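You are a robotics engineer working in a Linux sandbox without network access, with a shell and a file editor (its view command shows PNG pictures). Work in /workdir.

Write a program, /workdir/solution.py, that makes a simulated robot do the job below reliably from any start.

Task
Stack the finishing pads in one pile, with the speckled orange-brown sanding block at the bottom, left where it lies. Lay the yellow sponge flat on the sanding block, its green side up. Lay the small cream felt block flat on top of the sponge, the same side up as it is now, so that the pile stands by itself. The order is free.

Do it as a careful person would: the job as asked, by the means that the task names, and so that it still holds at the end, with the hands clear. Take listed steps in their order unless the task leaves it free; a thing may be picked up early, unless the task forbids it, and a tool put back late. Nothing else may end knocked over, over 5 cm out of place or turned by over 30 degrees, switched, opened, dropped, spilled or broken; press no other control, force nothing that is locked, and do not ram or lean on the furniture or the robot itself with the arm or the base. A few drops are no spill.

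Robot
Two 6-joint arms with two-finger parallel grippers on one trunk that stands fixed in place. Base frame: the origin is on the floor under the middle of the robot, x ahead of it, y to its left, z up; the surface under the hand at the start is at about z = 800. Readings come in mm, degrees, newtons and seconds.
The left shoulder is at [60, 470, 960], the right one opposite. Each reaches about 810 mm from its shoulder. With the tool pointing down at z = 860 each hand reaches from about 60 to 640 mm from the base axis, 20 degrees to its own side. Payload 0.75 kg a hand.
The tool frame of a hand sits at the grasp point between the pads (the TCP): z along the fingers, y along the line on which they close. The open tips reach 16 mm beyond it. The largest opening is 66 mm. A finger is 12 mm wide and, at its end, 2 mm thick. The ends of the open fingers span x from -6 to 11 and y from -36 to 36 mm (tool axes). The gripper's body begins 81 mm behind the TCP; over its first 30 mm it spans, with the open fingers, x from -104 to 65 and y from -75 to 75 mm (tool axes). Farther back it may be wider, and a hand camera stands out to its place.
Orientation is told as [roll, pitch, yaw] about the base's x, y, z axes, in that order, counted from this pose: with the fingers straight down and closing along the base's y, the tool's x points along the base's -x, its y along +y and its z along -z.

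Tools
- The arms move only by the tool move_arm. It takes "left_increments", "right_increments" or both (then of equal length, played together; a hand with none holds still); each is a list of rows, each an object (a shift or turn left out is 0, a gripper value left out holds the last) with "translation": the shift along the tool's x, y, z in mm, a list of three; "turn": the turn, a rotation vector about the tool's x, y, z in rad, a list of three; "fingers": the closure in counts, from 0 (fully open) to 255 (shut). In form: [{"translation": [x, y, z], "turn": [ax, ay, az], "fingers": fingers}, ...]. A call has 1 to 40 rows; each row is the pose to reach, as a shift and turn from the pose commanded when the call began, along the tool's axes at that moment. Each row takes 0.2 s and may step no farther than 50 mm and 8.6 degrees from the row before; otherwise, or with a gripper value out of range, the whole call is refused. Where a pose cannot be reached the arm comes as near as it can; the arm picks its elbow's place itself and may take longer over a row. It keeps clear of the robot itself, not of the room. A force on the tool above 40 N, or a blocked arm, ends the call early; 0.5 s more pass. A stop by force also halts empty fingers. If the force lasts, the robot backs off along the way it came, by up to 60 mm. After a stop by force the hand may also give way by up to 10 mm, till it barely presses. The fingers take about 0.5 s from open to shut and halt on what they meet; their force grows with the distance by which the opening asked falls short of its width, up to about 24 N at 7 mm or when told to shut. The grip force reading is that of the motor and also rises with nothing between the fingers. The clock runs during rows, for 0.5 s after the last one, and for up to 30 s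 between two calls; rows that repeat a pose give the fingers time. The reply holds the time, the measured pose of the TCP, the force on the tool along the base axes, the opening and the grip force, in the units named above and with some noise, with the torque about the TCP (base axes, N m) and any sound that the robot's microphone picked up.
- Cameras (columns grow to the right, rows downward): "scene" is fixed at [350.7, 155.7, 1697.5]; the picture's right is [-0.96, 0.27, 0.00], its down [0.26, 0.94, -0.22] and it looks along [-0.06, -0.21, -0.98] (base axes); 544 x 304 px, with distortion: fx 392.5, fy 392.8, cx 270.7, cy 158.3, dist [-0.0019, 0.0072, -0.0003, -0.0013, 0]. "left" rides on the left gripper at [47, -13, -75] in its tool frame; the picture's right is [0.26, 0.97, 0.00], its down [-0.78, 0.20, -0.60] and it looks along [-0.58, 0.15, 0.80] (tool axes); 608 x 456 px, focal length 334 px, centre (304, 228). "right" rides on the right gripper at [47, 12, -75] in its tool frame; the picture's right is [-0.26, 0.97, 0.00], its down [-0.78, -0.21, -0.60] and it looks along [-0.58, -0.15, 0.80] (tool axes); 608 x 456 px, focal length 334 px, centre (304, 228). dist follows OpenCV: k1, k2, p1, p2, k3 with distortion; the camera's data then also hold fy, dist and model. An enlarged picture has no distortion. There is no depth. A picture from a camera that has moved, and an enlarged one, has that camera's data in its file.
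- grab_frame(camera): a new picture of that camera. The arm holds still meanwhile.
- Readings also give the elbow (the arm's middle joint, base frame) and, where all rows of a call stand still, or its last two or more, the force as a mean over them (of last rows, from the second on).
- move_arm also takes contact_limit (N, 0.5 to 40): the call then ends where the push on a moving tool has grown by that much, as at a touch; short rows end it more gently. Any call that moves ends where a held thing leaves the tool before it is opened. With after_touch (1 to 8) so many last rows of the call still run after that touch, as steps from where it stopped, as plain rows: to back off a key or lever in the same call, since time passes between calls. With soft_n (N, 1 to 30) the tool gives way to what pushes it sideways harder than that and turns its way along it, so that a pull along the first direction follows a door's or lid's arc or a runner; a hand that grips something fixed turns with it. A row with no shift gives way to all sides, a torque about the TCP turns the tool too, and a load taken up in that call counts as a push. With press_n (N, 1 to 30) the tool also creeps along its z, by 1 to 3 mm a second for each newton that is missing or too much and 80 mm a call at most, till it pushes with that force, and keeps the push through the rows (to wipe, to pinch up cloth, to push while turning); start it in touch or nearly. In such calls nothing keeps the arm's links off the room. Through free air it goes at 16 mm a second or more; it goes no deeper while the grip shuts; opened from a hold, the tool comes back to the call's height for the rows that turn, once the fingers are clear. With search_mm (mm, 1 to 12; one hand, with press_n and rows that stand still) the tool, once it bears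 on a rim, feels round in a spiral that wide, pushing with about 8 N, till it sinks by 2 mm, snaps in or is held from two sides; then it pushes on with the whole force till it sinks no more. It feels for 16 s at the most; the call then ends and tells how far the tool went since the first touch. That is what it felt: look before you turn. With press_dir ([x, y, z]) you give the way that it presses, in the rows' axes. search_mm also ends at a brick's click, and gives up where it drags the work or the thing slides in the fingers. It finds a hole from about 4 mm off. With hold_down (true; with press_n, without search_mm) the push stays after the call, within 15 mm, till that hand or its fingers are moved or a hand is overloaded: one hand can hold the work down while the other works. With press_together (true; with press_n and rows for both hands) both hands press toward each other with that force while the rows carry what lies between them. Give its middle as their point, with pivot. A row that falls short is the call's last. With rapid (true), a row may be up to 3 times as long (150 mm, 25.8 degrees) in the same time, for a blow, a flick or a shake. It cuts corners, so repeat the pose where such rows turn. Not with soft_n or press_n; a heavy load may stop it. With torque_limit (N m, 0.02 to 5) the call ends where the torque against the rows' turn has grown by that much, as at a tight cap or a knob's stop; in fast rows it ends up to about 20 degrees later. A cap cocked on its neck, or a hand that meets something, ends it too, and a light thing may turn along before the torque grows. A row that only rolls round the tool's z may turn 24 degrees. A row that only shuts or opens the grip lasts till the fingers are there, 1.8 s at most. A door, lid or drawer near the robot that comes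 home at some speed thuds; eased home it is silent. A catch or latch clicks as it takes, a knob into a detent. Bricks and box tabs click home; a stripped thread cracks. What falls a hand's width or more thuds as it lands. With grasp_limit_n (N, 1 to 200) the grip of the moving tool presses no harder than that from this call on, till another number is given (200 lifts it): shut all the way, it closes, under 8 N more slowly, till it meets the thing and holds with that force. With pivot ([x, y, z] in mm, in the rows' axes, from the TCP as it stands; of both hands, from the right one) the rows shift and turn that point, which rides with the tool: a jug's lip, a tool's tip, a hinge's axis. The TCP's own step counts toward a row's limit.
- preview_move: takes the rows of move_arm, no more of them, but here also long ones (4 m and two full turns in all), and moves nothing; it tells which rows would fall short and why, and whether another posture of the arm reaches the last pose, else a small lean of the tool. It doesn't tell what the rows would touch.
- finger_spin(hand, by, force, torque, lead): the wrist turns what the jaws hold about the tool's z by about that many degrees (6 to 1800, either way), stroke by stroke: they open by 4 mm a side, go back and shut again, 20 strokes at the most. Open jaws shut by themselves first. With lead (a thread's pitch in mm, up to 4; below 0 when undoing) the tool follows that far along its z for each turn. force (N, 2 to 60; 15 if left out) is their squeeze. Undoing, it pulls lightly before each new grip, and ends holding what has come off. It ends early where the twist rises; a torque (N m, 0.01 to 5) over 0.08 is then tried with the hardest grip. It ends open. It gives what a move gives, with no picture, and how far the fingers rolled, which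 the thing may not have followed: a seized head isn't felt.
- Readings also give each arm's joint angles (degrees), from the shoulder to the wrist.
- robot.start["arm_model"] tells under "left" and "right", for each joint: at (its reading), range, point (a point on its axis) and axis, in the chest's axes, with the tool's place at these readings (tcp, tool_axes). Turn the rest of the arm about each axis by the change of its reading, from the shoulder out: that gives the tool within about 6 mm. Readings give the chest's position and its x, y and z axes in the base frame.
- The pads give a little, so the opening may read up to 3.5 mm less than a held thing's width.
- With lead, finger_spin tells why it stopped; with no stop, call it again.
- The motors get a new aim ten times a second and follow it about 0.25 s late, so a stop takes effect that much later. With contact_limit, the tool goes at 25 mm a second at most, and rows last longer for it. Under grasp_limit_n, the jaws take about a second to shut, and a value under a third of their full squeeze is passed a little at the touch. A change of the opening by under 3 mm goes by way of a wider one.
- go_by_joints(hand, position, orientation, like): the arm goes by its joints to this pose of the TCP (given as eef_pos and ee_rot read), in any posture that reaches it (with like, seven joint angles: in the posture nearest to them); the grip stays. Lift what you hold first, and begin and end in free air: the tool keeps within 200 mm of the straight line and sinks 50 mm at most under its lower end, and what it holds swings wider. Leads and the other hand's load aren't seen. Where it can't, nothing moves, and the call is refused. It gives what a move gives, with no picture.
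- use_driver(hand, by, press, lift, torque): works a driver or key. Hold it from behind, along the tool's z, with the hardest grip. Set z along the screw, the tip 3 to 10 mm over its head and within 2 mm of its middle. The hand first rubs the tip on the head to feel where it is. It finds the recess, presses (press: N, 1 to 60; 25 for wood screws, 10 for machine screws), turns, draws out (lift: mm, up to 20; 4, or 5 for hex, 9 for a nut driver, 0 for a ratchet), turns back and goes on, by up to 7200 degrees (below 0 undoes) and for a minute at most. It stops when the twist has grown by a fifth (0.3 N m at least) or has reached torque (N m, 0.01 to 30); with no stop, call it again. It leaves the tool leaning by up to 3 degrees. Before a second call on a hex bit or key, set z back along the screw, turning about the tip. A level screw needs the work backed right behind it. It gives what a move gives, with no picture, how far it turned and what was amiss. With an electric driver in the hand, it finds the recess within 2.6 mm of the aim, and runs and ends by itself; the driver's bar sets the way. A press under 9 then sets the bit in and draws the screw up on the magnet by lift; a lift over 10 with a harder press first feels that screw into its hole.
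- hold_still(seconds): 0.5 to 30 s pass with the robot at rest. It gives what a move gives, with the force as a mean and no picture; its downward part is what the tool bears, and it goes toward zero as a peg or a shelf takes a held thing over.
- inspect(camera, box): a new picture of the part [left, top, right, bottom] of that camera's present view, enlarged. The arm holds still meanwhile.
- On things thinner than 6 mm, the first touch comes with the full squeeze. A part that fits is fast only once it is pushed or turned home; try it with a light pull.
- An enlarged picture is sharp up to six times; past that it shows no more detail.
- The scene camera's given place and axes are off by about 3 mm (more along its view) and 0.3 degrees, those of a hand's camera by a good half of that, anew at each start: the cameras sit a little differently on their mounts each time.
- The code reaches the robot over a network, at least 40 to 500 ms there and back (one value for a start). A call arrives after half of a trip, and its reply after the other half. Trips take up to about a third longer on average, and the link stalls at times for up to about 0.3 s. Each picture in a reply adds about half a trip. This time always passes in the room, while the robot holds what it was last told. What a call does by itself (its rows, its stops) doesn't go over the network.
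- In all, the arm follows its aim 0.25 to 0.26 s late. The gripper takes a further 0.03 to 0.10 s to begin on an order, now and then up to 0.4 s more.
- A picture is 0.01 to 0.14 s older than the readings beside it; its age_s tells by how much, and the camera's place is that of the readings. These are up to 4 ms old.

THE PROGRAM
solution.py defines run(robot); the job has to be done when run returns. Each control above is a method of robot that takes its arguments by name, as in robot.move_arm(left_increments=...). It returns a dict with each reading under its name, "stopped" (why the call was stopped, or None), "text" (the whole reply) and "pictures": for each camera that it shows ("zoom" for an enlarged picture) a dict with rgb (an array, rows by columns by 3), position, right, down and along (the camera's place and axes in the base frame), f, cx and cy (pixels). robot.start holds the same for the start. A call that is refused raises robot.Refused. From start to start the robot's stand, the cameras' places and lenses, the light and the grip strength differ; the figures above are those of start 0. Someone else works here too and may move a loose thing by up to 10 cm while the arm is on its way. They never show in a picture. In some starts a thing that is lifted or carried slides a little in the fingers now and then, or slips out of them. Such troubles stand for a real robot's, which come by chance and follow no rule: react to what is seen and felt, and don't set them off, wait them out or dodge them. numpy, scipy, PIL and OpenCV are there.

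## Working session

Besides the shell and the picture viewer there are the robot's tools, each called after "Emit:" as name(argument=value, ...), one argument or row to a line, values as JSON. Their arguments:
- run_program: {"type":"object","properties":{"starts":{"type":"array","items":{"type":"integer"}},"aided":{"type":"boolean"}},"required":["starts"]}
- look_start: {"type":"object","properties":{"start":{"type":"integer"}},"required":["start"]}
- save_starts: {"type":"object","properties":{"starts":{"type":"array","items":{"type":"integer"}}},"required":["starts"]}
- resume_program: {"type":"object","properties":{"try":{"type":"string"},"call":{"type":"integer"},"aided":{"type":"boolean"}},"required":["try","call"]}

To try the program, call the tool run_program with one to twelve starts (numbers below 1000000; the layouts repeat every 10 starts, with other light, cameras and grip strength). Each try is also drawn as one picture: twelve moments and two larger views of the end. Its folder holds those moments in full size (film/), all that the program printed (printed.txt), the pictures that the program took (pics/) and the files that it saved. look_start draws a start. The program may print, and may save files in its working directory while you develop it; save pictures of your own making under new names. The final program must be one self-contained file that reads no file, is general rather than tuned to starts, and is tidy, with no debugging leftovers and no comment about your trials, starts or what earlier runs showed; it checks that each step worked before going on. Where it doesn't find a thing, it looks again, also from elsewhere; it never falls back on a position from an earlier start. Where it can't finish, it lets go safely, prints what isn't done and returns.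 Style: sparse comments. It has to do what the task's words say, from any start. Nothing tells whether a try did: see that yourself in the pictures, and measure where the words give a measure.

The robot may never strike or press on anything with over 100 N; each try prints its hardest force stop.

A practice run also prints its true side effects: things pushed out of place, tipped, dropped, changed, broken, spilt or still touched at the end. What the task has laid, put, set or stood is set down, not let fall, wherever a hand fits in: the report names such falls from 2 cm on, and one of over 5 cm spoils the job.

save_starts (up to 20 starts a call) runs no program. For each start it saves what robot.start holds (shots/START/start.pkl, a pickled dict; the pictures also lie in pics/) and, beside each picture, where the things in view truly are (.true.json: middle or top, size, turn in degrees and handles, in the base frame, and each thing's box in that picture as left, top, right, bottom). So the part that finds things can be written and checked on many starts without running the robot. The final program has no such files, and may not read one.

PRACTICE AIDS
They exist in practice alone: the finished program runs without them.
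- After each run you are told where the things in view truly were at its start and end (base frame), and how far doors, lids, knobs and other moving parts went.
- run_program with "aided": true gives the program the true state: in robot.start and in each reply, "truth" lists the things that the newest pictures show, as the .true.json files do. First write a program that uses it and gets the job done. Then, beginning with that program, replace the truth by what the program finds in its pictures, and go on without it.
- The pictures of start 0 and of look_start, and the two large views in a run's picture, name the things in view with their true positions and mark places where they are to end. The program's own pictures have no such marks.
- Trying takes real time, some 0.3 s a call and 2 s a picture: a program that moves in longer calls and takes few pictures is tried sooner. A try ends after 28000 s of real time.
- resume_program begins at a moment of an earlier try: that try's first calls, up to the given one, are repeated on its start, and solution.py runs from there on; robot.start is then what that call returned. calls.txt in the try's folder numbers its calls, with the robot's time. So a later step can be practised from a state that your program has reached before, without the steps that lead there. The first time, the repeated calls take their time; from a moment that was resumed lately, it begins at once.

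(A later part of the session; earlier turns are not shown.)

View /workdir/my/a.png

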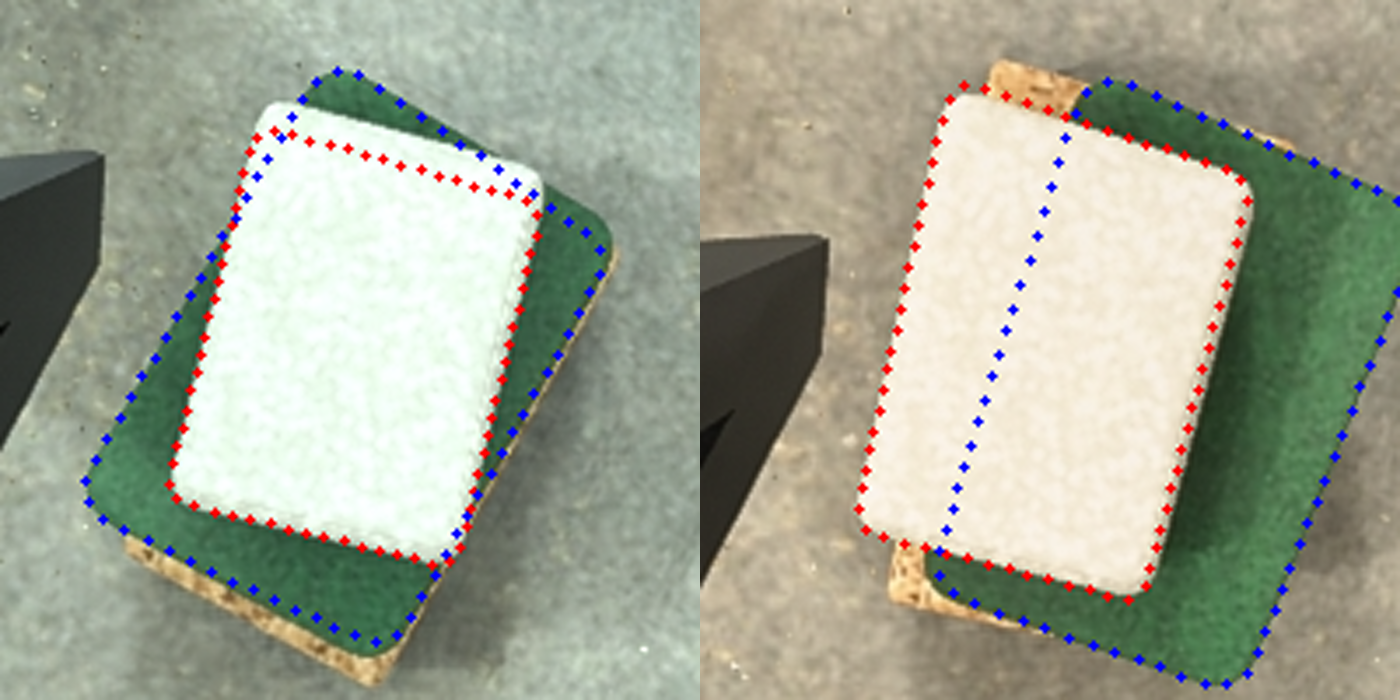

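```bash
cd /workdir && cat my/mk.sh && cat my/p1.py
```

```text
#!/bin/sh
cd /workdir
cat my/p1.py my/p2.py my/p3.py > my/sol.py
if [ "$1" = final ]; then cp my/sol.py solution.py; else cat my/sol.py my/dev.py $1 > solution.py; fi
python3 -m py_compile solution.py
"""Stack the sponge on the sanding block and the felt block on the sponge.

Lengths are in mm and poses are 4x4 matrices in the base frame. A pad's frame
sits at its centre, with x along its length and z up.
"""
import itertools

import cv2
import numpy as np
from numpy.linalg import inv, norm
from scipy.spatial.transform import Rotation

DIV = [2,4,6,8]
TABLE = 800.0
OPENING = 66.0


# ---------------------------------------------------------------- geometry

def turn(vector):
    return cv2.Rodrigues(np.array(vector, float))[0]


def rotvec(R):
    return Rotation.from_matrix(R[:3, :3]).as_rotvec()


def pose(R=np.eye(3), p=(0, 0, 0)):
    T = np.eye(4)
    T[:3, :3], T[:3, 3] = R, p
    return T


def flat(x=0, y=0, z=0, yaw=0):
    return pose(turn([0, 0, yaw]), (x, y, z))


def apply(T, points):
    return np.asarray(points, float) @ T[:3, :3].T + T[:3, 3]


def yaw_of(T):
    return np.arctan2(T[1, 0], T[0, 0])


def tilt_of(T):
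    return np.degrees(np.arccos(np.clip(T[2, 2], -1, 1)))


def levelled(T):
    return flat(*T[:3, 3], yaw_of(T))


def facing(T, other):
    """The same pad pose, taken from the end that matches the other pose."""
    return T if T[:3, 0] @ other[:3, 0] >= 0 else T @ flat(yaw=np.pi)


def near(A, B, mm, degrees):
    D = inv(A) @ facing(B, A)
    return norm(D[:3, 3]) < mm and np.degrees(norm(rotvec(D))) < degrees


def ramp(value, zero, one):
    return np.clip((value - zero) / (one - zero), 0, 1)


def rounded_box(length, width, low, high, corner, edge):
    points = []
    for z, up in ((high - edge, 1), (low + edge, -1)):
        for b in np.radians([0, 30, 60, 90]):
            r = corner - edge + edge * np.cos(b)
            for quarter, (sx, sy) in enumerate(((1, 1), (-1, 1), (-1, -1), (1, -1))):
                for a in np.radians(90 * quarter + np.arange(0, 91, 30)):
                    points.append((sx * (length / 2 - corner) + r * np.cos(a),
                                   sy * (width / 2 - corner) + r * np.sin(a),
                                   z + up * edge * np.sin(b)))
    return np.array(points)


class Pad:
    """A pad's size, and the upper layer whose outline shows in its colour."""

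    def __init__(self, name, colour, size, layer, corner, edge):
        self.name, self.colour = name, colour
        self.length, self.width, self.height = size
        top = self.height / 2
        self.layer = rounded_box(self.length, self.width, top - layer, top, corner, edge)
        self.body = rounded_box(self.length, self.width, -top, top, corner, edge)
        grid = np.mgrid[-.4:.41:.1, -.4:.41:.1].reshape(2, -1).T
        self.face = np.c_[grid * size[:2], np.full(len(grid), top)]


BLOCK = Pad('sanding block', 'cork', (110, 62, 30), 26, 3, 3)
SPONGE = Pad('sponge', 'green', (96, 66, 32), 7, 7, 2)
FELT = Pad('felt block', 'cream', (70, 50, 22), 8, 4, 4)


# ------------------------------------------------------------------ vision

def sample(image, uv):
    uv = np.atleast_3d(uv.T).T.astype(np.float32)
    return cv2.remap(image, uv[..., 0], uv[..., 1], cv2.INTER_LINEAR).squeeze()


class View:
    """A picture with its camera model, colour maps and a mask of usable pixels."""

    def __init__(self, picture):
        self.rgb = picture['rgb']
        axes = np.array([picture['right'], picture['down'], picture['along']]).T
        self.pose = pose(axes, picture['position'])
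        self.focal = np.array([picture['f'], picture.get('fy', picture['f'])])
        self.centre = np.array([picture['cx'], picture['cy']]) - .5
        self.dist = picture.get('dist')

        log = np.log(cv2.GaussianBlur(self.rgb.astype(np.float32), (0, 0), .8) + 8)
        light = log.mean(2)
        red, blue = log[..., 0] - log[..., 1], log[..., 2] - log[..., 1]
        grey = (light > np.log(90)) & (light < np.log(235)) & (abs(red) < .22) & (abs(blue) < .28)
        if grey.mean() < .02:
            grey[:] = True
        self.light, red, blue = (m - np.median(m[grey]) for m in (light, red, blue))
        warm = red - blue
        white = np.exp(self.light - (red + blue) / 3 + np.minimum(0, np.minimum(red, blue)))
        self.contrast = {'green': ramp(-red, 0, .5), 'cork': ramp(warm, 0, .4), 'cream': white / .4}
        self.likeness = {
            'green': ramp(-red, .15, .3) * ramp(-blue, .02, .12),
            'cork': ramp(warm, .15, .27) * ramp(red, .55, .4) * ramp(blue, -.7, -.55),
            'cream': ramp(self.light, -.25, 0) * ramp(abs(warm + .07), .24, .17) * ramp(abs(red), .2, .1)}
        self.bare = (abs(self.light) < .3) & (abs(warm) < .15) & (abs(red) < .1)
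        self.free = np.ones(light.shape, np.float32)

    def project(self, points):
        q = apply(inv(self.pose), points)
        xy = q[..., :2] / np.maximum(q[..., 2:], 5)
        if self.dist is not None:
            k1, k2, p1, p2, k3 = self.dist
            x, y = xy[..., 0], xy[..., 1]
            r = np.minimum(x * x + y * y, 2)
            gain = 1 + r * (k1 + r * (k2 + r * k3))
            xy = np.stack([x * gain + 2 * p1 * x * y + p2 * (r + 2 * x * x),
                           y * gain + p1 * (r + 2 * y * y) + 2 * p2 * x * y], -1)
        return xy * self.focal + self.centre

    def hide(self, points, margin):
        hull = cv2.convexHull(np.round(self.project(points)).astype(np.int32))
        cv2.fillConvexPoly(self.free, hull, 0)
        cv2.polylines(self.free, [hull], True, 0, 2 * margin)

    def hide_dark(self):
        dark = (self.light < -.5) & (self.contrast['green'] < .3)
        dark = cv2.morphologyEx(dark.astype(np.uint8), cv2.MORPH_OPEN, np.ones((5, 5)))
        self.free[cv2.dilate(dark, np.ones((5, 5))) > 0] = 0


def outline(view, T, shape, count=140):
    """Evenly spread points of the shape's silhouette, with outward normals in the picture."""
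    uv = view.project(apply(T, shape))
    ring = cv2.convexHull(uv.astype(np.float32), returnPoints=False).ravel()
    ring = np.r_[ring, ring[0]]
    sides = np.diff(uv[ring], axis=0)
    lengths = np.hypot(*sides.T) + 1e-9
    run_up = np.r_[0, np.cumsum(lengths)]
    at = (np.arange(count) + .5) * run_up[-1] / count
    k = np.searchsorted(run_up, at) - 1
    part = ((at - run_up[k]) / lengths[k])[:, None]
    along = sides[k] / lengths[k, None]
    return shape[ring[k]] * (1 - part) + shape[ring[k + 1]] * part, along[:, ::-1] * [1, -1]


def edges(view, image, uv, normals, reach, rising=0):
    """Offset and strength of the steepest fall along each normal, and whether the point is in sight."""
    steps = np.arange(-reach - 2, reach + 2.1, .5)
    lines = uv[:, None] + steps[:, None] * normals[:, None]
    across = normals[:, None, ::-1] * [-1, 1]
    profile = np.mean([sample(image, lines + k * across) for k in range(-2, 3)], 0)
    free = sample(view.free, lines) > .99
    free, steps = free[:, :-6] & free[:, 6:], steps[3:-3]
    fall = np.where(free, profile[:, :-6] - profile[:, 6:], 0)
    fall = np.maximum(fall, -rising * fall)
    i = np.arange(len(uv))
    k = np.argmax(fall[:, 1:-1] * np.exp(-.5 * (steps[1:-1] / reach) ** 2), 1) + 1
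    a, b, c = fall[i, k - 1], fall[i, k], fall[i, k + 1]
    offset = steps[k] + .5 * np.clip(.5 * (a - c) / np.minimum(a - 2 * b + c, -1e-6), -1, 1)
    return offset, b * (free[i, k - 1] & free[i, k + 1]), free[:, len(steps) // 2]


class Fit:
    """A pad's pose, drawn from a guess onto its outline in a view.

    slack holds the spread of the guess: shifts in mm, then turns in degrees, in the pad's axes.
    """

    def __init__(self, view, pad, guess, slack, reaches, rising=0):
        prior = (np.array(slack) * np.repeat([1, np.pi / 180], 3)) ** -2.
        probes = np.repeat([.05, .001], 3)

        def moved(x):
            return guess @ pose(turn(x[3:]), x[:3])

        def misfit(x):
            return ((view.project(apply(moved(x), points)) - found) * normals).sum(1)

        x = np.zeros(6)
        for reach in reaches:
            points, normals = outline(view, moved(x), pad.layer)
            uv = view.project(apply(moved(x), points))
            offset, strength, in_sight = edges(view, view.contrast[pad.colour], uv, normals, reach, rising)
            found, trust = uv + offset[:, None] * normals, ramp(strength, .06, .26)
            for n in range(1, 5):
                r = misfit(x)
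                J = np.stack([(misfit(x + e) - r) / e.sum() for e in np.diag(probes)], 1)
                w = trust / (1 + (r / max(.8, reach / DIV[n - 1])) ** 2) / 4
                x = x - np.linalg.solve(J.T @ (J * w[:, None]) + np.diag(prior), J.T @ (w * r) + prior * x)
        self.pose = moved(x)
        self.seen = in_sight.mean()
        self.match = trust[abs(misfit(x)) < 1.8].sum() / max(in_sight.sum(), 1)
        face = view.project(apply(self.pose, pad.face))
        free = sample(view.free, face)
        self.colour = (sample(view.likeness[pad.colour], face) * free).sum() / max(free.sum(), 1)


def candidates(view, pad, z, count=3, cell=3.5):
    """The likeliest flat poses of a pad centred at height z, by a search over the work area."""
    xs, ys = np.arange(200, 740, cell), np.arange(-500, 500, cell)
    uv = view.project(np.stack(np.meshgrid(xs, ys, z + pad.height / 2, indexing='ij'), -1)[:, :, 0])
    free, contrast, likeness = (sample(m, uv) for m in
                                (view.free, view.contrast[pad.colour], view.likeness[pad.colour]))
    layers = np.dstack([contrast * free, likeness * free, free])

    def means(region):
        sums = cv2.filter2D(layers, -1, np.float32(region / region.sum()), borderType=cv2.BORDER_CONSTANT)
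        seen = np.maximum(sums[..., 2], .01)
        return sums[..., 0] / seen, sums[..., 1] / seen, seen

    half = int((np.hypot(pad.length, pad.width) / 2 + 12) / cell)
    a, b = np.mgrid[-half:half + 1, -half:half + 1] * cell
    yaws, scores = np.radians(np.arange(0, 180, 10)), []
    for yaw in yaws:
        u, v = a * np.cos(yaw) + b * np.sin(yaw), b * np.cos(yaw) - a * np.sin(yaw)
        du, dv = abs(u) - pad.length / 2, abs(v) - pad.width / 2
        steps, weights = [], []
        for side, out in (((dv < 0) & (u > 0), du), ((dv < 0) & (u < 0), du),
                          ((du < 0) & (v > 0), dv), ((du < 0) & (v < 0), dv)):
            inner, outer = means(side & (abs(out + 7) < 5)), means(side & (abs(out - 7) < 5))
            steps.append(np.clip(inner[0] - outer[0], -1, 1))
            weights.append(ramp(np.minimum(inner[2], outer[2]), .1, .5))
        steps, weights = np.array(steps), np.array(weights)
        overall = (steps * weights).sum(0) / (weights.sum(0) + .5)
        weakest = np.where(weights > .5, steps, overall).min(0)
        _, alike, seen = means((du < -2) & (dv < -2))
        scores.append((overall + weakest) / 2 * alike ** 2 * ramp(seen, .15, .5))
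    best, which, poses = np.max(scores, 0), np.argmax(scores, 0), []
    for _ in range(count):
        i, j = np.unravel_index(best.argmax(), best.shape)
        if best[i, j] < .1:
            break
        poses.append((best[i, j], flat(xs[i], ys[j], z, yaws[which[i, j]])))
        cv2.circle(best, (int(j), int(i)), int(pad.width / 2 / cell), 0, -1)
    return poses


def search(view, pad, z, slack, reaches):
    """Fits of the pad anywhere in the view, the most convincing first."""
    rated = []
    for score, guess in candidates(view, pad, z):
        fit = Fit(view, pad, guess, slack, reaches)
        if fit.match > .55 and fit.colour > .6 and fit.seen > .25:
            rated.append((score * fit.match * fit.colour * fit.seen ** .5, fit))
    return [fit for _, fit in sorted(rated, key=lambda pair: -pair[0])]
```

```bash
cd /workdir && cat my/p2.py
```

```text
# -------------------------------------------------------------------- arms

def tool(x, z, lean):
    """Tool pose in a pad's frame: fingertips at (x, 0, z), pointing down and toward +x by lean degrees.

    Held this way round, the hand's camera looks straight down between the fingers.
    """
    R = turn([0, -np.radians(lean), 0]) @ np.diag([1., -1, -1])
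    return pose(R, [x, 0, z] - R @ (-1.2, 0, 15.5))


def finger(side, width):
    """Corners of a finger's silhouette in the tool frame, from its root round the tip and back."""
    corners = np.array([(15.7, 17.5, -20), (8.4, 2.7, 15.4), (8.4, 0, 15.4), (-1.2, 0, 15.5), (-13.8, 3.5, -20)])
    return (corners + (0, width / 2, 0)) * (1, side, 1)


def mount_shift(view, width):
    """The camera's offset from its stated place, seen from the fingers' edges; the view is in the tool frame."""
    part = np.linspace(.15, .85, 10)[:, None]
    points, along = [], []
    for side, k in itertools.product((1, -1), (0, 2, 3)):
        a, b = finger(side, width)[k:k + 2]
        points.append(a + part * (b - a))
        along.append(np.tile(side * (b - a), (len(part), 1)))
    points, along, shift = np.vstack(points), np.vstack(along), np.zeros(3)
    for reach in (24, 16, 10, 6, 4, 3):
        uv = view.project(points - shift)
        normals = (view.project(points - shift + .01 * along) - uv)[:, ::-1] * [-1, 1]
        normals /= norm(normals, axis=1, keepdims=True)
        offset, strength, _ = edges(view, -view.light, uv, normals, reach)
        J = np.stack([((view.project(points - shift - e) - uv) * normals).sum(1) / .1 for e in .1 * np.eye(3)], 1)
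        change = np.zeros(3)
        for n in range(1, 6):
            r = J @ change - offset
            w = (strength > .25) / (1 + (r / max(.7, reach / n ** 2)) ** 2)
            change = np.linalg.solve(J.T @ (J * w[:, None]) + np.eye(3), J.T @ (w * offset) - shift)
        shift += change
    return shift, np.mean((abs(r) < 1) & (strength > .25))


class Stopped(Exception):
    """A move ended early, or a check failed."""


class Arm:
    JOINTS = [0, 1, 3, 4, 5, 6]
    WRIST = (0, 0, -200)

    def __init__(self, robot, hand):
        self.robot, self.hand = robot, hand
        self.side = 1 if hand == 'left' else -1
        start = robot.start
        self.update(start)
        self.command = self.read
        self.mount = inv(self.read) @ View(start['pictures'][hand]).pose
        self.shift, self.shift_quality = np.zeros(3), .3
        self.twist = np.eye(4)  # from the tool's orientation as read to the true one

        model = start['arm_model'][hand]
        chest = pose(np.array(start['chest axes']).T, start['chest position'])
        axes = np.array(model['axis'])[self.JOINTS] @ chest[:3, :3].T
        self.axes = axes / norm(axes, axis=1, keepdims=True)
        self.points = apply(chest, np.array(model['point'])[self.JOINTS])
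        self.home_angles = np.radians(model['at'])[self.JOINTS]
        self.home = chest @ pose(Rotation.from_matrix(np.array(model['tool_axes']).T).as_matrix(), model['tcp'])
        self.limits = np.radians(model['range'])[self.JOINTS].T
        self.shoulder = self.points[1]
        self.angles = self.solve(self.read, self.home_angles)
        # Friction leaves each joint short of its aim; this is learned per joint and direction.
        self.lag = np.radians([[-.25, .2], [-1.4, .9], [-.5, .4], [-.4, .4], [-.3, .3], [-.3, .3]])
        self.way = np.zeros(6, int)

    @property
    def now(self):
        return self.read @ self.twist

    def update(self, reply):
        R = Rotation.from_euler('xyz', reply[self.hand + '_ee_rot'], degrees=True).as_matrix()
        self.read = pose(R @ np.diag([-1., 1, -1]), reply[self.hand + '_eef_pos'])
        self.width = reply[self.hand + '_width']

    def forward(self, angles):
        T, axes, points = np.eye(4), [], []
        for axis, point, change in zip(self.axes, self.points, angles - self.home_angles):
            axes.append(T[:3, :3] @ axis)
            points.append(apply(T, point))
            R = turn(axis * change)
            T = T @ pose(R, point - R @ point)
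        T = T @ self.home
        return T, np.r_[np.cross(axes, T[:3, 3] - points).T, 200 * np.array(axes).T]

    def solve(self, goal, angles):
        for _ in range(30):
            T, J = self.forward(angles)
            error = np.r_[goal[:3, 3] - T[:3, 3], 200 * rotvec(goal @ inv(T))]
            if norm(error) < .01:
                break
            step = np.linalg.solve(J.T @ J + 30 * np.eye(6), J.T @ error)
            angles = np.clip(angles + step / max(1, abs(step).max() / .4), *self.limits)
        return angles

    def wrist(self, T):
        return apply(T @ self.twist.T, self.WRIST) - self.shoulder

    def heading(self, T):
        x, y, _ = self.wrist(T)
        return np.arctan2(y, x)

    def turnout(self, T):
        """The tool's yaw from the arm's heading; the wrist's roll cannot pass through 0 or 2 pi."""
        T_read = T @ self.twist.T
        return (np.arctan2(T_read[0, 1], -T_read[1, 1]) - self.heading(T)) % (2 * np.pi)

    def within_reach(self, T, stretch=597):
        x, y, z = self.wrist(T)
        excess = max(0, 1 - np.sqrt(max(stretch ** 2 - z ** 2, 0)) / np.hypot(x, y))
        return flat(-excess * x, -excess * y) @ T

    def send(self, rows):
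        reply = self.robot.move_arm(**{self.hand + '_increments': rows})
        self.update(reply)
        if reply['stopped']:
            self.command = self.read
            raise Stopped(reply['stopped'])

    def go(self, *goals, step=25):
        """Move the tool along straight lines, at most step mm a row."""
        path, A = [], self.read
        for goal in goals:
            B = self.within_reach(goal) @ self.twist.T
            w, d = rotvec(B @ inv(A)), B[:3, 3] - A[:3, 3]
            n = int(max(norm(d) / step, np.degrees(norm(w)) / min(5, .6 * step))) + 1
            path += [pose(turn(w * k / n) @ A[:3, :3], A[:3, 3] + d * k / n) for k in range(1, n + 1)]
            A = B
        first = angles = self.solve(self.read, self.angles)
        mark, aims = angles.copy(), []
        for T in path:
            angles = self.solve(T, angles)
            moving = abs(angles - mark) > np.radians(.03)
            self.way[moving], mark[moving] = (angles > mark)[moving], angles[moving]
            aims.append(self.forward(angles + self.lag[range(6), self.way])[0])
        for i in range(0, len(aims), 40):
            rows = [inv(self.command) @ T for T in aims[i:i + 40]]
            self.command = aims[i:i + 40][-1]
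            self.angles = angles
            self.send([{'translation': T[:3, 3].tolist(), 'turn': rotvec(T).tolist()} for T in rows])
        self.angles = self.solve(self.read, angles)
        if step > 6:
            short = np.clip(angles - self.angles, -.02, .02)
            self.lag[range(6), self.way] += .8 * short * (abs(angles - first) > np.radians(.3))

    def travel(self, goal):
        """Go through free air, turning the way round that the wrist allows."""
        now = self.now
        swing = self.turnout(goal) + self.heading(goal) - self.turnout(now) - self.heading(now)
        middle = pose(turn([0, 0, swing / 2]) @ now[:3, :3], (now[:3, 3] + goal[:3, 3]) / 2)
        self.go(*([middle] if abs(swing) > 2.5 else []), goal, step=26)

    def rise(self, z):
        self.go(flat(z=max(0, z - self.now[2, 3])) @ self.now, step=15)

    def park(self):
        rest = flat(280, 350 * self.side, TABLE + 190, -self.side * np.pi / 2) @ tool(0, 0, 20)
        if norm(self.now[:3, 3] - rest[:3, 3]) > 30:
            self.travel(rest)

    def grip(self, closure):
        self.send([{'fingers': closure}] * 3)

    def look(self):
        view = View(self.robot.grab_frame(camera=self.hand)['pictures'][self.hand])
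        self.read = view.pose @ inv(self.mount)
        if self.width > OPENING - 1 and self.shift_quality < .7:
            view.pose = self.mount
            shift, quality = mount_shift(view, OPENING)
            if quality > self.shift_quality:
                self.shift, self.shift_quality = shift, quality
        view.pose = self.now @ pose(p=self.shift) @ self.mount
        for side in (1, -1):
            corners = finger(side, self.width)
            roots = corners[[0, 4]] + 1.1 * (corners[[0, 4]] - corners[[1, 3]])
            view.hide(apply(self.now, np.r_[corners, roots]), 4)
        return view

    def level(self, seen, yaw):
        """Learn the orientation error from a pad known to lie flat at this yaw; gives its corrected pose."""
        fix = pose(flat(yaw=yaw)[:3, :3] @ seen[:3, :3].T)
        change = pose(self.now[:3, :3].T @ fix[:3, :3] @ self.now[:3, :3])
        if np.degrees(norm(rotvec(self.twist @ change))) > 12:
            return seen
        relative = inv(self.now) @ seen
        self.twist = self.twist @ change
        return self.now @ relative
```

```bash
cd /workdir && cat my/p3.py && cat my/dev.py && cat my/show.py && cat my/lib.py && ls runs
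```

```text
# --------------------------------------------------------------------- job

class Grasp:
    """Fingertips at (x, z) in the pad's frame, reached by coming down lead mm farther out."""

    def __init__(self, lean, x, z, lead, closure):
        self.lean, self.x, self.z, self.lead, self.closure = lean, x, z, lead, closure
        self.hold = tool(x, z, lean)
        self.down = tool(x + lead, z, lean)
        self.clear = tool(x + lead, z + 32, lean)


# The sponge is as wide as the open jaws: they slide on over its rounded far corners and pinch it lightly.
GRASPS = {SPONGE: [Grasp(lean, 50, -9, 16, 38) for lean in (28, 33)],
          FELT: [Grasp(lean, x, -5, 0, 255) for lean, x in ((25, 8), (30, 4), (35, 0), (35, -8))]}
SUPPORT = {SPONGE: BLOCK, FELT: SPONGE}
CLOSE = (30, 24, 18, 14, 10, 7, 4, 3, 3)


def on_top(pad, support, place):
    return place @ flat(z=(support.height + pad.height) / 2)


class Job:
    def __init__(self, robot):
        self.robot = robot
        self.arms = [Arm(robot, 'left'), Arm(robot, 'right')]
        self.places = {}

    def rests_on(self, pad, support, margin):
        if pad not in self.places or support not in self.places:
            return False
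        D = inv(on_top(pad, support, self.places[support])) @ self.places[pad]
        return norm(D[:2, 3]) < margin and abs(D[2, 3]) < 10 and tilt_of(D) < 8

    def survey(self):
        for arm in self.arms:
            arm.park()
        view = View(self.robot.grab_frame(camera='scene')['pictures']['scene'])
        view.hide_dark()
        for pad, upper in ((FELT, None), (SPONGE, FELT), (BLOCK, SPONGE)):
            if self.rests_on(upper, pad, 50):
                continue
            old = self.places.pop(pad, None)
            z = TABLE + pad.height / 2 if old is None else old[2, 3]
            fits = search(view, pad, z, (6, 6, .3, .3, .3, 6), (4, 3, 2, 2))
            if old is not None and any(near(old, fit.pose, 20, 12) for fit in fits):
                self.places[pad] = old
            elif fits:
                self.places[pad] = levelled(fits[0].pose)
            else:
                raise Stopped(f'the {pad.name} is not in sight')

    def examine(self, arm, pad, place, lean, height=100):
        """Look down on a pad from close by; gives its pose, from the same end as the guess."""
        arm.travel(arm.within_reach(place @ tool(15, height, lean), 575))
        view = arm.look()
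        slack = (15, 15, 10, 6, 6, 8)
        fit = Fit(view, pad, place, slack, CLOSE)
        if not (fit.match > .6 and fit.colour > .6 and fit.seen > .4):
            fits = search(view, pad, place[2, 3], slack, CLOSE[2:])
            if not fits:
                del self.places[pad]
                raise Stopped(f'the {pad.name} is not where it was')
            fit = fits[0]
        seen = facing(fit.pose, place)
        same = near(place, seen, 30, 13)
        self.places[pad] = arm.level(seen, yaw_of(place if same else seen))
        if not same:
            raise Stopped(f'the {pad.name} has been moved')
        return self.places[pad]

    def ways(self, pad, start, goal, arms):
        """Costed ways to take the pad from start to goal with one hand."""
        ends = (np.eye(4), flat(yaw=np.pi))
        for arm, a, b, grasp, skew in itertools.product(arms, ends, ends, GRASPS[pad], (0, -8, 8, -16, 16)):
            source, target = start @ a, goal @ b @ flat(yaw=np.radians(skew))
            poses = [source @ grasp.clear, target @ grasp.clear]
            stretch = max(norm(arm.wrist(T)) for T in poses)
            turnouts = np.degrees([arm.turnout(T) for T in poses])
            if stretch < 592 and np.ptp(turnouts) < 150 and abs(turnouts - 180).max() < 172:
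                cost = max(0, stretch - 565) + abs(skew) + .3 * grasp.lean - .3 * grasp.x
                yield cost, arm, grasp, source, target

    def plan(self, pad, arms):
        support = SUPPORT[pad]
        goal = on_top(pad, support, self.places[support])
        ways = list(self.ways(pad, self.places[pad], goal, arms))
        if not ways:
            raise Stopped(f'the {pad.name} is out of reach')
        return min(ways, key=lambda way: way[0])[1:]

    def pick(self, arm, pad, grasp, place):
        """Take the pad; gives its pose in the tool frame."""
        place = self.examine(arm, pad, place, grasp.lean)
        place = self.examine(arm, pad, place, grasp.lean, 55)
        for stage in (grasp.clear, grasp.down):
            arm.go(place @ stage, step=8)
            fit = Fit(arm.look(), pad, place, (4, 4, 2, 1, 1, 2), CLOSE[1:])
            if fit.match < .5 or not near(place, fit.pose, 10, 8):
                raise Stopped(f'the {pad.name} is not under the fingers')
            place = fit.pose
        arm.go(place @ grasp.hold, step=3)
        held = inv(arm.now) @ place
        arm.grip(grasp.closure)
        arm.go(flat(z=22) @ arm.now, step=8)
        return self.in_hand(arm, arm.look(), pad, held)

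    def in_hand(self, arm, view, pad, held):
        fit = Fit(view, pad, arm.now @ held, (6, 3, 3, 2, 5, 3), CLOSE)
        if fit.match < .5 or fit.colour < .6:
            raise Stopped(f'the {pad.name} is not in the fingers')
        return inv(arm.now) @ fit.pose

    def transfer(self, pad):
        support = SUPPORT[pad]
        arm, grasp, source, target = self.plan(pad, self.arms)
        self.examine(arm, support, facing(self.places[support], target), grasp.lean)
        arm, grasp, source, target = self.plan(pad, [arm])
        held = self.pick(arm, pad, grasp, source)

        offset = flat(-25, 0, 14) if pad is SPONGE else flat(5, 14 * arm.side, 14)
        station = target @ offset
        here = arm.now @ held
        arm.go(flat(z=station[2, 3] - here[2, 3]) @ arm.now, station @ inv(held), step=15)
        view = arm.look()
        held = self.in_hand(arm, view, pad, held)
        view.hide(apply(arm.now @ held, pad.body), 4)
        fit = Fit(view, support, self.places[support], (4, 4, 2, 1, 1, 2), CLOSE[2:])
        arm.go(flat(z=8) @ target @ inv(held), step=8)
        arm.go(flat(z=-1) @ target @ inv(held), step=3)
        self.places[pad] = arm.now @ held
        arm.grip(0)
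        arm.go(flat(z=1) @ arm.now @ inv(grasp.hold) @ grasp.down, step=4)
        arm.go(flat(z=32) @ arm.now, step=8)
        self.examine(arm, pad, target, grasp.lean)

    def stack(self):
        for _ in range(2):
            try:
                self.survey()
                todo = [pad for pad in (SPONGE, FELT) if not self.rests_on(pad, SUPPORT[pad], 10)]
                if not todo:
                    return True
                self.transfer(todo[0])
            except Stopped as why:
                print(why)
                for arm in self.arms:
                    arm.grip(0)
                    arm.rise(TABLE + 130)
        return False


def run(robot):
    print('The pile stands.' if Job(robot).stack() else 'The pile is not finished.')


# ---- development wrapper
import sys, pickle
_run, _Fit, _go, _look = run, Fit.__init__, Arm.go, Arm.look
np.set_printoptions(suppress=True, precision=1, linewidth=200)
class Spy:
    def __init__(s, r): s.r, s.start, s.Refused, s.n, s.t, s.truth = r, r.start, r.Refused, 0, 0, {}; s.note(r.start)
    def note(s, rep):
        s.t = rep.get('t', s.t)
        for x in rep.get('truth') or []:
            old = s.truth.get(x['name']); s.truth[x['name']] = x
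            if old and x['name'] in NAME.values() and norm(np.subtract(old['centre'], x['centre'])) > 1.1:
                log('      truth', x['name'][:6], x['centre'], x.get('yaw', ''), x.get('tilt', ''), [int(c[2]) for c in x.get('corners', [])])
    def __getattr__(s, k):
        def f(**kw):
            rep = getattr(s.r, k)(**kw); s.n += 1; s.note(rep); s.last = rep
            if rep.get('stopped'): log('STOP', rep['stopped'])
            return rep
        return f
OUT = open('out.txt', 'w'); SPY = None; NAME = {BLOCK: 'sanding block', SPONGE: 'sponge', FELT: 'hard felt polishing block'}; FITS = []; MOVES = []
def log(*a): print('%3d %5.1f' % (SPY.n, SPY.t), *a, file=OUT, flush=True)
def fit_init(self, view, pad, guess, slack, reaches, *a, **k):
    _Fit(self, view, pad, guess, slack, reaches, *a, **k)
    who = sys._getframe(1).f_code.co_name; D = inv(guess) @ self.pose; t = SPY.truth.get(NAME[pad])
    if view.dist is None or self.match > .7:
        log('%-8s %-5s' % (who, pad.colour), 'm%.2f s%.2f c%.2f' % (self.match, self.seen, self.colour), 'at', self.pose[:3, 3].round(), 'd', D[:3, 3], np.degrees(rotvec(D)),
        '' if t is None else 'err %s' % (self.pose[:3, 3] - t['centre']).round())
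    FITS.append(dict(n=SPY.n, who=who, pad=pad.colour, pose=self.pose, guess=guess, cam=view.pose, slack=slack, reaches=reaches, free=np.packbits(view.free > .5), q=(self.match, self.seen, self.colour), truth=t))
def go(self, *goals, **kw):
    before = self.solve(self.read, self.angles); cmd0 = self.solve(self.command, before)
    try: _go(self, *goals, **kw)
    finally:
        MOVES.append(dict(n=SPY.n, hand=self.hand, before=before, cmd0=cmd0, cmd=self.solve(self.command, self.angles), act=self.angles, way=self.way.copy(), step=kw.get('step'), goal=self.solve(self.within_reach(goals[-1]) @ self.twist.T, self.angles), force=SPY.last.get(self.hand + '_ft_force')))
        D = inv(goals[-1]) @ self.now; d = self.now[:3, 3] - goals[-1][:3, 3]
        if norm(d) > (2 if kw.get('step', 25) < 20 else 9) or norm(rotvec(D)) > .05: log('   miss', self.hand, sys._getframe(1).f_code.co_name, d, np.degrees(rotvec(D)), 'stretch %d' % norm(self.wrist(self.now)))
_plan, _level = Job.plan, Arm.level
def plan(self, *a):
    r = _plan(self, *a); log('plan', r[0].hand, r[1].lean, r[1].x, r[3][:3, 3].round(), 'yaw %.0f' % np.degrees(yaw_of(r[3])), 'stretch %d' % norm(r[0].wrist(r[3] @ r[1].clear))); return r
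def level(self, *a):
    r = _level(self, *a); log('   twist', np.degrees(rotvec(self.twist)), 'shift', self.shift, '%.2f' % self.shift_quality); return r
Fit.__init__, Arm.go, Job.plan, Arm.level = fit_init, go, plan, level
_print = print
def print(*a, **k):
    if not k: log('SAY', *a)
    _print(*a, **k)
def run(robot):
    global SPY
    SPY = Spy(robot)
    try: _run(SPY)
    finally: pickle.dump(FITS, open('fits.pkl', 'wb')); pickle.dump(MOVES, open('moves.pkl', 'wb'))
import sys,pickle,glob,json; sys.path.insert(0,'my')
from sol import *
# usage: show.py rundir calls...
d=sys.argv[1]; calls=[int(a) for a in sys.argv[2:]]
F=pickle.load(open(d+'/fits.pkl','rb')); P={'cork':BLOCK,'green':SPONGE,'cream':FELT}; ims=[]
def load(d,n):
    cs=[int(l.split()[0]) for l in open(d+'/calls.txt') if 'grab_frame' in l or 'inspect' in l]
    f=[x for x in sorted(glob.glob(f'{d}/pics/*.png')) if '/000_' not in x][cs.index(n)]; j=json.load(open(f[:-4]+'.json'))
    j['rgb']=cv2.imread(f)[:,:,::-1].copy(); return j
for n in calls:
    j=load(d,n); v=View(j); im=j['rgb'][:,:,::-1].copy()
    for f in F:
        if f['n']!=n: continue
        v.pose=f['cam']; free=np.unpackbits(f['free'])[:v.free.size].reshape(v.free.shape)
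        cs,_=cv2.findContours(1-free,cv2.RETR_LIST,cv2.CHAIN_APPROX_SIMPLE); cv2.drawContours(im,cs,-1,(255,120,0),1)
        pts,_=outline(v,f['pose'],P[f['pad']].layer,70)
        for u in v.project(apply(f['pose'],pts)): cv2.circle(im,tuple(int(round(x)) for x in u),1,(0,0,255),-1)
    cv2.putText(im,str(n),(5,20),0,.7,(0,255,255),2); ims.append(cv2.resize(im,(486,365),interpolation=cv2.INTER_AREA))
while len(ims)%3: ims.append(ims[0]*0)
cv2.imwrite('my/a.png',np.vstack([np.hstack(ims[i:i+3]) for i in range(0,len(ims),3)]))
import sys,pickle,glob,json; sys.path.insert(0,'/workdir/my')
from sol import *
np.set_printoptions(suppress=True,precision=1,linewidth=200)
P={'cork':BLOCK,'green':SPONGE,'cream':FELT}
def load(d,n):
    cs=[int(l.split()[0]) for l in open(d+'/calls.txt') if 'grab_frame' in l or 'inspect' in l]
    f=[x for x in sorted(glob.glob(f'{d}/pics/*.png')) if '/000_' not in x][cs.index(n)]; j=json.load(open(f[:-4]+'.json'))
    j['rgb']=cv2.imread(f)[:,:,::-1].copy(); return j
def view_of(d,f):
    v=View(load(d,f['n'])); v.pose=f['cam']; v.free=np.unpackbits(f['free'])[:v.free.size].reshape(v.free.shape).astype(np.float32); return v
def fits(d): return pickle.load(open(d+'/fits.pkl','rb'))
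def draw(v,pad,T,im=None,col=(0,0,255)):
    im=v.rgb[:,:,::-1].copy() if im is None else im
    pts,_=outline(v,T,pad.layer,70)
    for u in v.project(apply(T,pts)): cv2.circle(im,tuple(int(round(x)) for x in u),1,col,-1)
    return im
def montage(ims,n=3,size=(486,365)):
    ims=[cv2.resize(i,size,interpolation=cv2.INTER_AREA) for i in ims]
    while len(ims)%n: ims.append(ims[0]*0)
    cv2.imwrite('/workdir/my/a.png',np.vstack([np.hstack(ims[i:i+n]) for i in range(0,len(ims),n)]))
002_start0
003_start0
003_start1
003_start2
003_start3
003_start4
003_start5
004_start2
005_start2
006_start1
006_start2
007_start1
007_start2
008_start2
009_start2
010_start0
010_start1
010_start2
011_start0
011_start1
011_start2
012_start0
012_start3
```

```bash
cd /workdir && cat runs/011_start1/out.txt && cat runs/011_start1/printed.txt && cat runs/011_start1/calls.txt | cut -c1-150 | tail -22; ls runs/011_start1 runs/011_start1/pics
```

```text
  3   8.8 search   cream m1.00 s1.00 c1.00 at [488. 130. 811.] d [ 0.1 -0.5 -0. ] [-0.   0.   0.3] err [ 3.  0. -0.]
  3   8.8 search   green m0.96 s1.00 c1.00 at [ 487. -229.  816.] d [-1.8 -0.4 -0. ] [-0.  -0.  -0.1] err [ 2.  1. -0.]
  3   8.8 search   cork  m1.00 s1.00 c1.00 at [489. -48. 815.] d [-2.5  1.7  0. ] [-0.  -0.   0.5] err [4. 2. 0.]
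  3   8.8 plan right 33 50 [489. -48. 846.] yaw 90 stretch 575
  5  15.4 examine  cork  m1.00 s1.00 c1.00 at [485. -49. 815.] d [-1.8  3.5 -0.3] [ 1.5 -0.7 -1.4] err [ 0.  1. -0.]
  5  15.4    twist [-0.5 -0.7 -2. ] shift [-4.  -0.7  1.4] 1.00
  5  15.4 plan right 33 50 [488. -51. 846.] yaw 90 stretch 572
  7  17.6 examine  green m1.00 s1.00 c1.00 at [ 487. -233.  814.] d [-4. -0. -2.] [-2.4  1.5  0.4] err [ 2. -3. -2.]
  7  17.6    twist [ 1.3  0.8 -0.4] shift [-4.  -0.7  1.4] 1.00
  9  18.7 examine  green m1.00 s1.00 c1.00 at [ 484. -230.  813.] d [ 0.3 -0.8 -0.6] [ 0.  -0.3  0. ] err [-1.  0. -3.]
  9  18.7    twist [ 1.3  0.5 -0.4] shift [-4.  -0.7  1.4] 1.00
 11  21.1 pick     green m1.00 s0.68 c1.00 at [ 484. -232.  814.] d [-1.5 -0.8  0.8] [ 0.  -0.2 -0. ] err [-1. -2. -2.]
 13  22.6 pick     green m0.98 s0.47 c0.99 at [ 484. -232.  814.] d [-0.1  0.1  0.1] [0.  0.2 0.1] err [-1. -2. -2.]
 14  24.5    miss right pick [2.3 0.1 0.3] [-0.3  0.3  0.5] stretch 456
 16  27.1       truth sponge [488.0, -231.0, 837.0]   [849, 826, 851, 849]
 16  27.1    miss right pick [ 2.4 -0.5 -0.2] [-0.3  0.4  0.3] stretch 458
 17  27.1 in_hand  green m1.00 s0.34 c1.00 at [ 487. -232.  836.] d [-0.1 -1.5 -0.1] [-0.2 -0.5 -0.4] err [-1. -1. -1.]
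 18  30.4       truth sponge [489.0, -76.0, 859.0]   [872, 872, 872, 872]
 18  30.4    miss right transfer [-0.1 -1.1 -2.6] [-0.1 -0.4 -0.2] stretch 543
 19  30.4 in_hand  green m1.00 s0.35 c1.00 at [489. -75. 857.] d [ 0.8 -0.3 -0.2] [-0.1 -0.1 -0.1] err [-0. -0. -2.]
 19  30.4 transfer cork  m1.00 s0.33 c1.00 at [485. -49. 815.] d [ 1.6  3.8 -0.1] [ 0.1  0.1 -0.7] err [-0.  1. -0.]
 20  32.1       truth sponge [489.0, -50.0, 854.0]   [867, 867, 867, 867]
 21  33.3       truth sponge [490.0, -51.0, 849.0]   [861, 862, 862, 861]
 21  33.3    miss right transfer [ 2.3 -0.6  1.8] [-0.2 -0.1 -0. ] stretch 558
 22  35.1       truth sponge [490.0, -51.0, 846.0]   [859, 859, 859, 859]
 24  38.3    miss right transfer [-0.6 -0.5 -5.9] [ 0.3 -0.4  0.3] stretch 573
 26  39.6 examine  green m1.00 s1.00 c1.00 at [487. -50. 844.] d [ 0.6  0.9 -2.3] [-1.   0.1 -0.3] err [-3.  1. -2.]
 26  39.6    twist [ 2.2  0.6 -0.1] shift [-4.  -0.7  1.4] 1.00
 28  43.4 search   cream m1.00 s1.00 c1.00 at [488. 130. 811.] d [ 0.1 -0.5 -0. ] [-0.   0.   0.3] err [ 3.  0. -0.]
 28  43.4 search   green m0.95 s1.00 c1.00 at [492. -49. 843.] d [-0.2  2.1 -0. ] [-0.  -0.   0.1] err [ 2.  2. -3.]
 28  43.4 plan left 35 -8 [485. -50. 870.] yaw -74 stretch 565
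 30  49.5 examine  green m1.00 s0.81 c1.00 at [488. -51. 849.] d [1.2 3.3 5.7] [-3.9 -1.9  2.1] err [-2.  0.  3.]
 30  49.5    twist [ 2.  -1.9  4. ] shift [ 1.6 -0.2 -1.7] 0.98
 30  49.5 plan left 35 -8 [494. -49. 878.] yaw -74 stretch 571
 31  51.6    miss left travel [ -1.4  -1.9 -10. ] [-0.6 -0.6  0.3] stretch 506
 32  51.6 examine  cream m1.00 s1.00 c1.00 at [491. 132. 818.] d [-1.5  3.5  6.7] [ 1.6 -0.8  1. ] err [6. 2. 7.]
 32  51.6    twist [ 0.1 -2.7  3.8] shift [ 1.6 -0.2 -1.7] 0.98
 34  52.9 examine  cream m1.00 s1.00 c1.00 at [490. 134. 817.] d [-0.5  2.4 -0.6] [ 0.8 -0.5  0.6] err [5. 4. 6.]
 34  52.9    twist [-0.9 -3.3  3.9] shift [ 1.6 -0.2 -1.7] 0.98
 36  54.7 pick     cream m0.88 s1.00 c0.85 at [490. 134. 816.] d [0.8 2.9 0.7] [-0.3 -0.   0.5] err [5. 4. 5.]
 37  56.2    miss left pick [-1.6 -1.  -0.9] [-0.3  0.1 -0.1] stretch 483
 38  56.2 pick     cream m0.93 s0.89 c0.94 at [493. 134. 818.] d [-0.3  3.2  1.7] [ 0.1 -0.9  0.3] err [8. 4. 7.]
 40  58.7       truth hard f [487.0, 129.0, 812.0] -90.0 1 []
 41  59.9       truth hard f [487.0, 130.0, 830.0] -90.0 0 []
 41  59.9    miss left pick [-0.8  0.4 -3.4] [-0.3 -0.2 -0.3] stretch 487
 42  59.9 in_hand  cream m0.84 s0.74 c0.89 at [495. 134. 836.] d [ 2.9  1.2 -1.1] [-0.6 -0.9 -0.5] err [8. 4. 6.]
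 43  64.0       truth hard f [504.0, -54.0, 887.0] -73.0 3 []
 44  64.0 in_hand  cream m0.88 s0.74 c0.85 at [507. -47. 890.] d [-0.9 -0.3  0.9] [ 1.2 -0.9  1. ] err [3. 7. 3.]
 44  64.0 transfer green m0.79 s0.41 c1.00 at [494. -43. 849.] d [-5.8  0.3 -1.4] [-0.1  0.7  0.1] err [4. 8. 3.]
 45  65.2       truth hard f [491.0, -53.0, 876.0] -74.0 3 []
 45  65.2    miss left transfer [ 0.7  1.2 -4.9] [ 0.  -0.7  0. ] stretch 571
 46  66.2       truth hard f [490.0, -54.0, 874.0] -74.0 2 []
 51  71.1 examine  cream m0.86 s1.00 c1.00 at [482. -46. 876.] d [ -6.3 -10.7  -1.7] [18.5 -0.6 -2.2] err [-8.  8.  3.]
 51  71.1    twist [-0.9 -3.3  3.9] shift [ 1.6 -0.2 -1.7] 0.98
 51  71.1 SAY the felt block has been moved
 55  75.2 SAY The pile is not finished.
the felt block has been moved
The pile is not finished.
34 53.0 s grab_frame
35 54.7 s move_arm
36 54.8 s grab_frame
37 56.2 s move_arm
38 56.3 s grab_frame
39 57.3 s move_arm
40 58.7 s move_arm
41 59.9 s move_arm
42 60.0 s grab_frame
43 64.0 s move_arm
44 64.1 s grab_frame
45 65.2 s move_arm
46 66.2 s move_arm
47 67.6 s move_arm
48 68.4 s move_arm
49 69.9 s move_arm
50 71.1 s move_arm
51 71.2 s grab_frame
52 72.5 s move_arm
53 73.2 s move_arm
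54 74.4 s move_arm
55 75.2 s move_arm
runs/011_start1:
calls.txt
film
film.png
fits.pkl
moves.pkl
out.txt
pics
printed.txt
solution.py

runs/011_start1/pics:
000_left.json
000_left.png
000_right.json
000_right.png
000_scene.json
000_scene.png
004_scene.json
004_scene.png
007_right.json
007_right.png
009_right.json
009_right.png
011_right.json
011_right.png
014_right.json
014_right.png
016_right.json
016_right.png
021_right.json
021_right.png
023_right.json
023_right.png
032_right.json
032_right.png
035_scene.json
035_scene.png
038_left.json
038_left.png
040_left.json
040_left.png
042_left.json
042_left.png
045_left.json
045_left.png
047_left.json
047_left.png
052_left.json
052_left.png
054_left.json
054_left.png
063_left.json
063_left.png
```

View /workdir/start0/pics/000_scene.png

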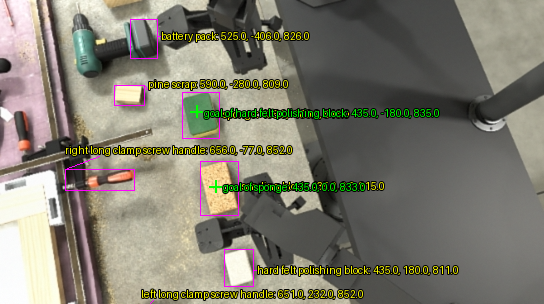

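```bash
cd /workdir && python3 my/show.py runs/011_start1 19 26 30 38 44 51 && echo ok
```

```text
ok
```

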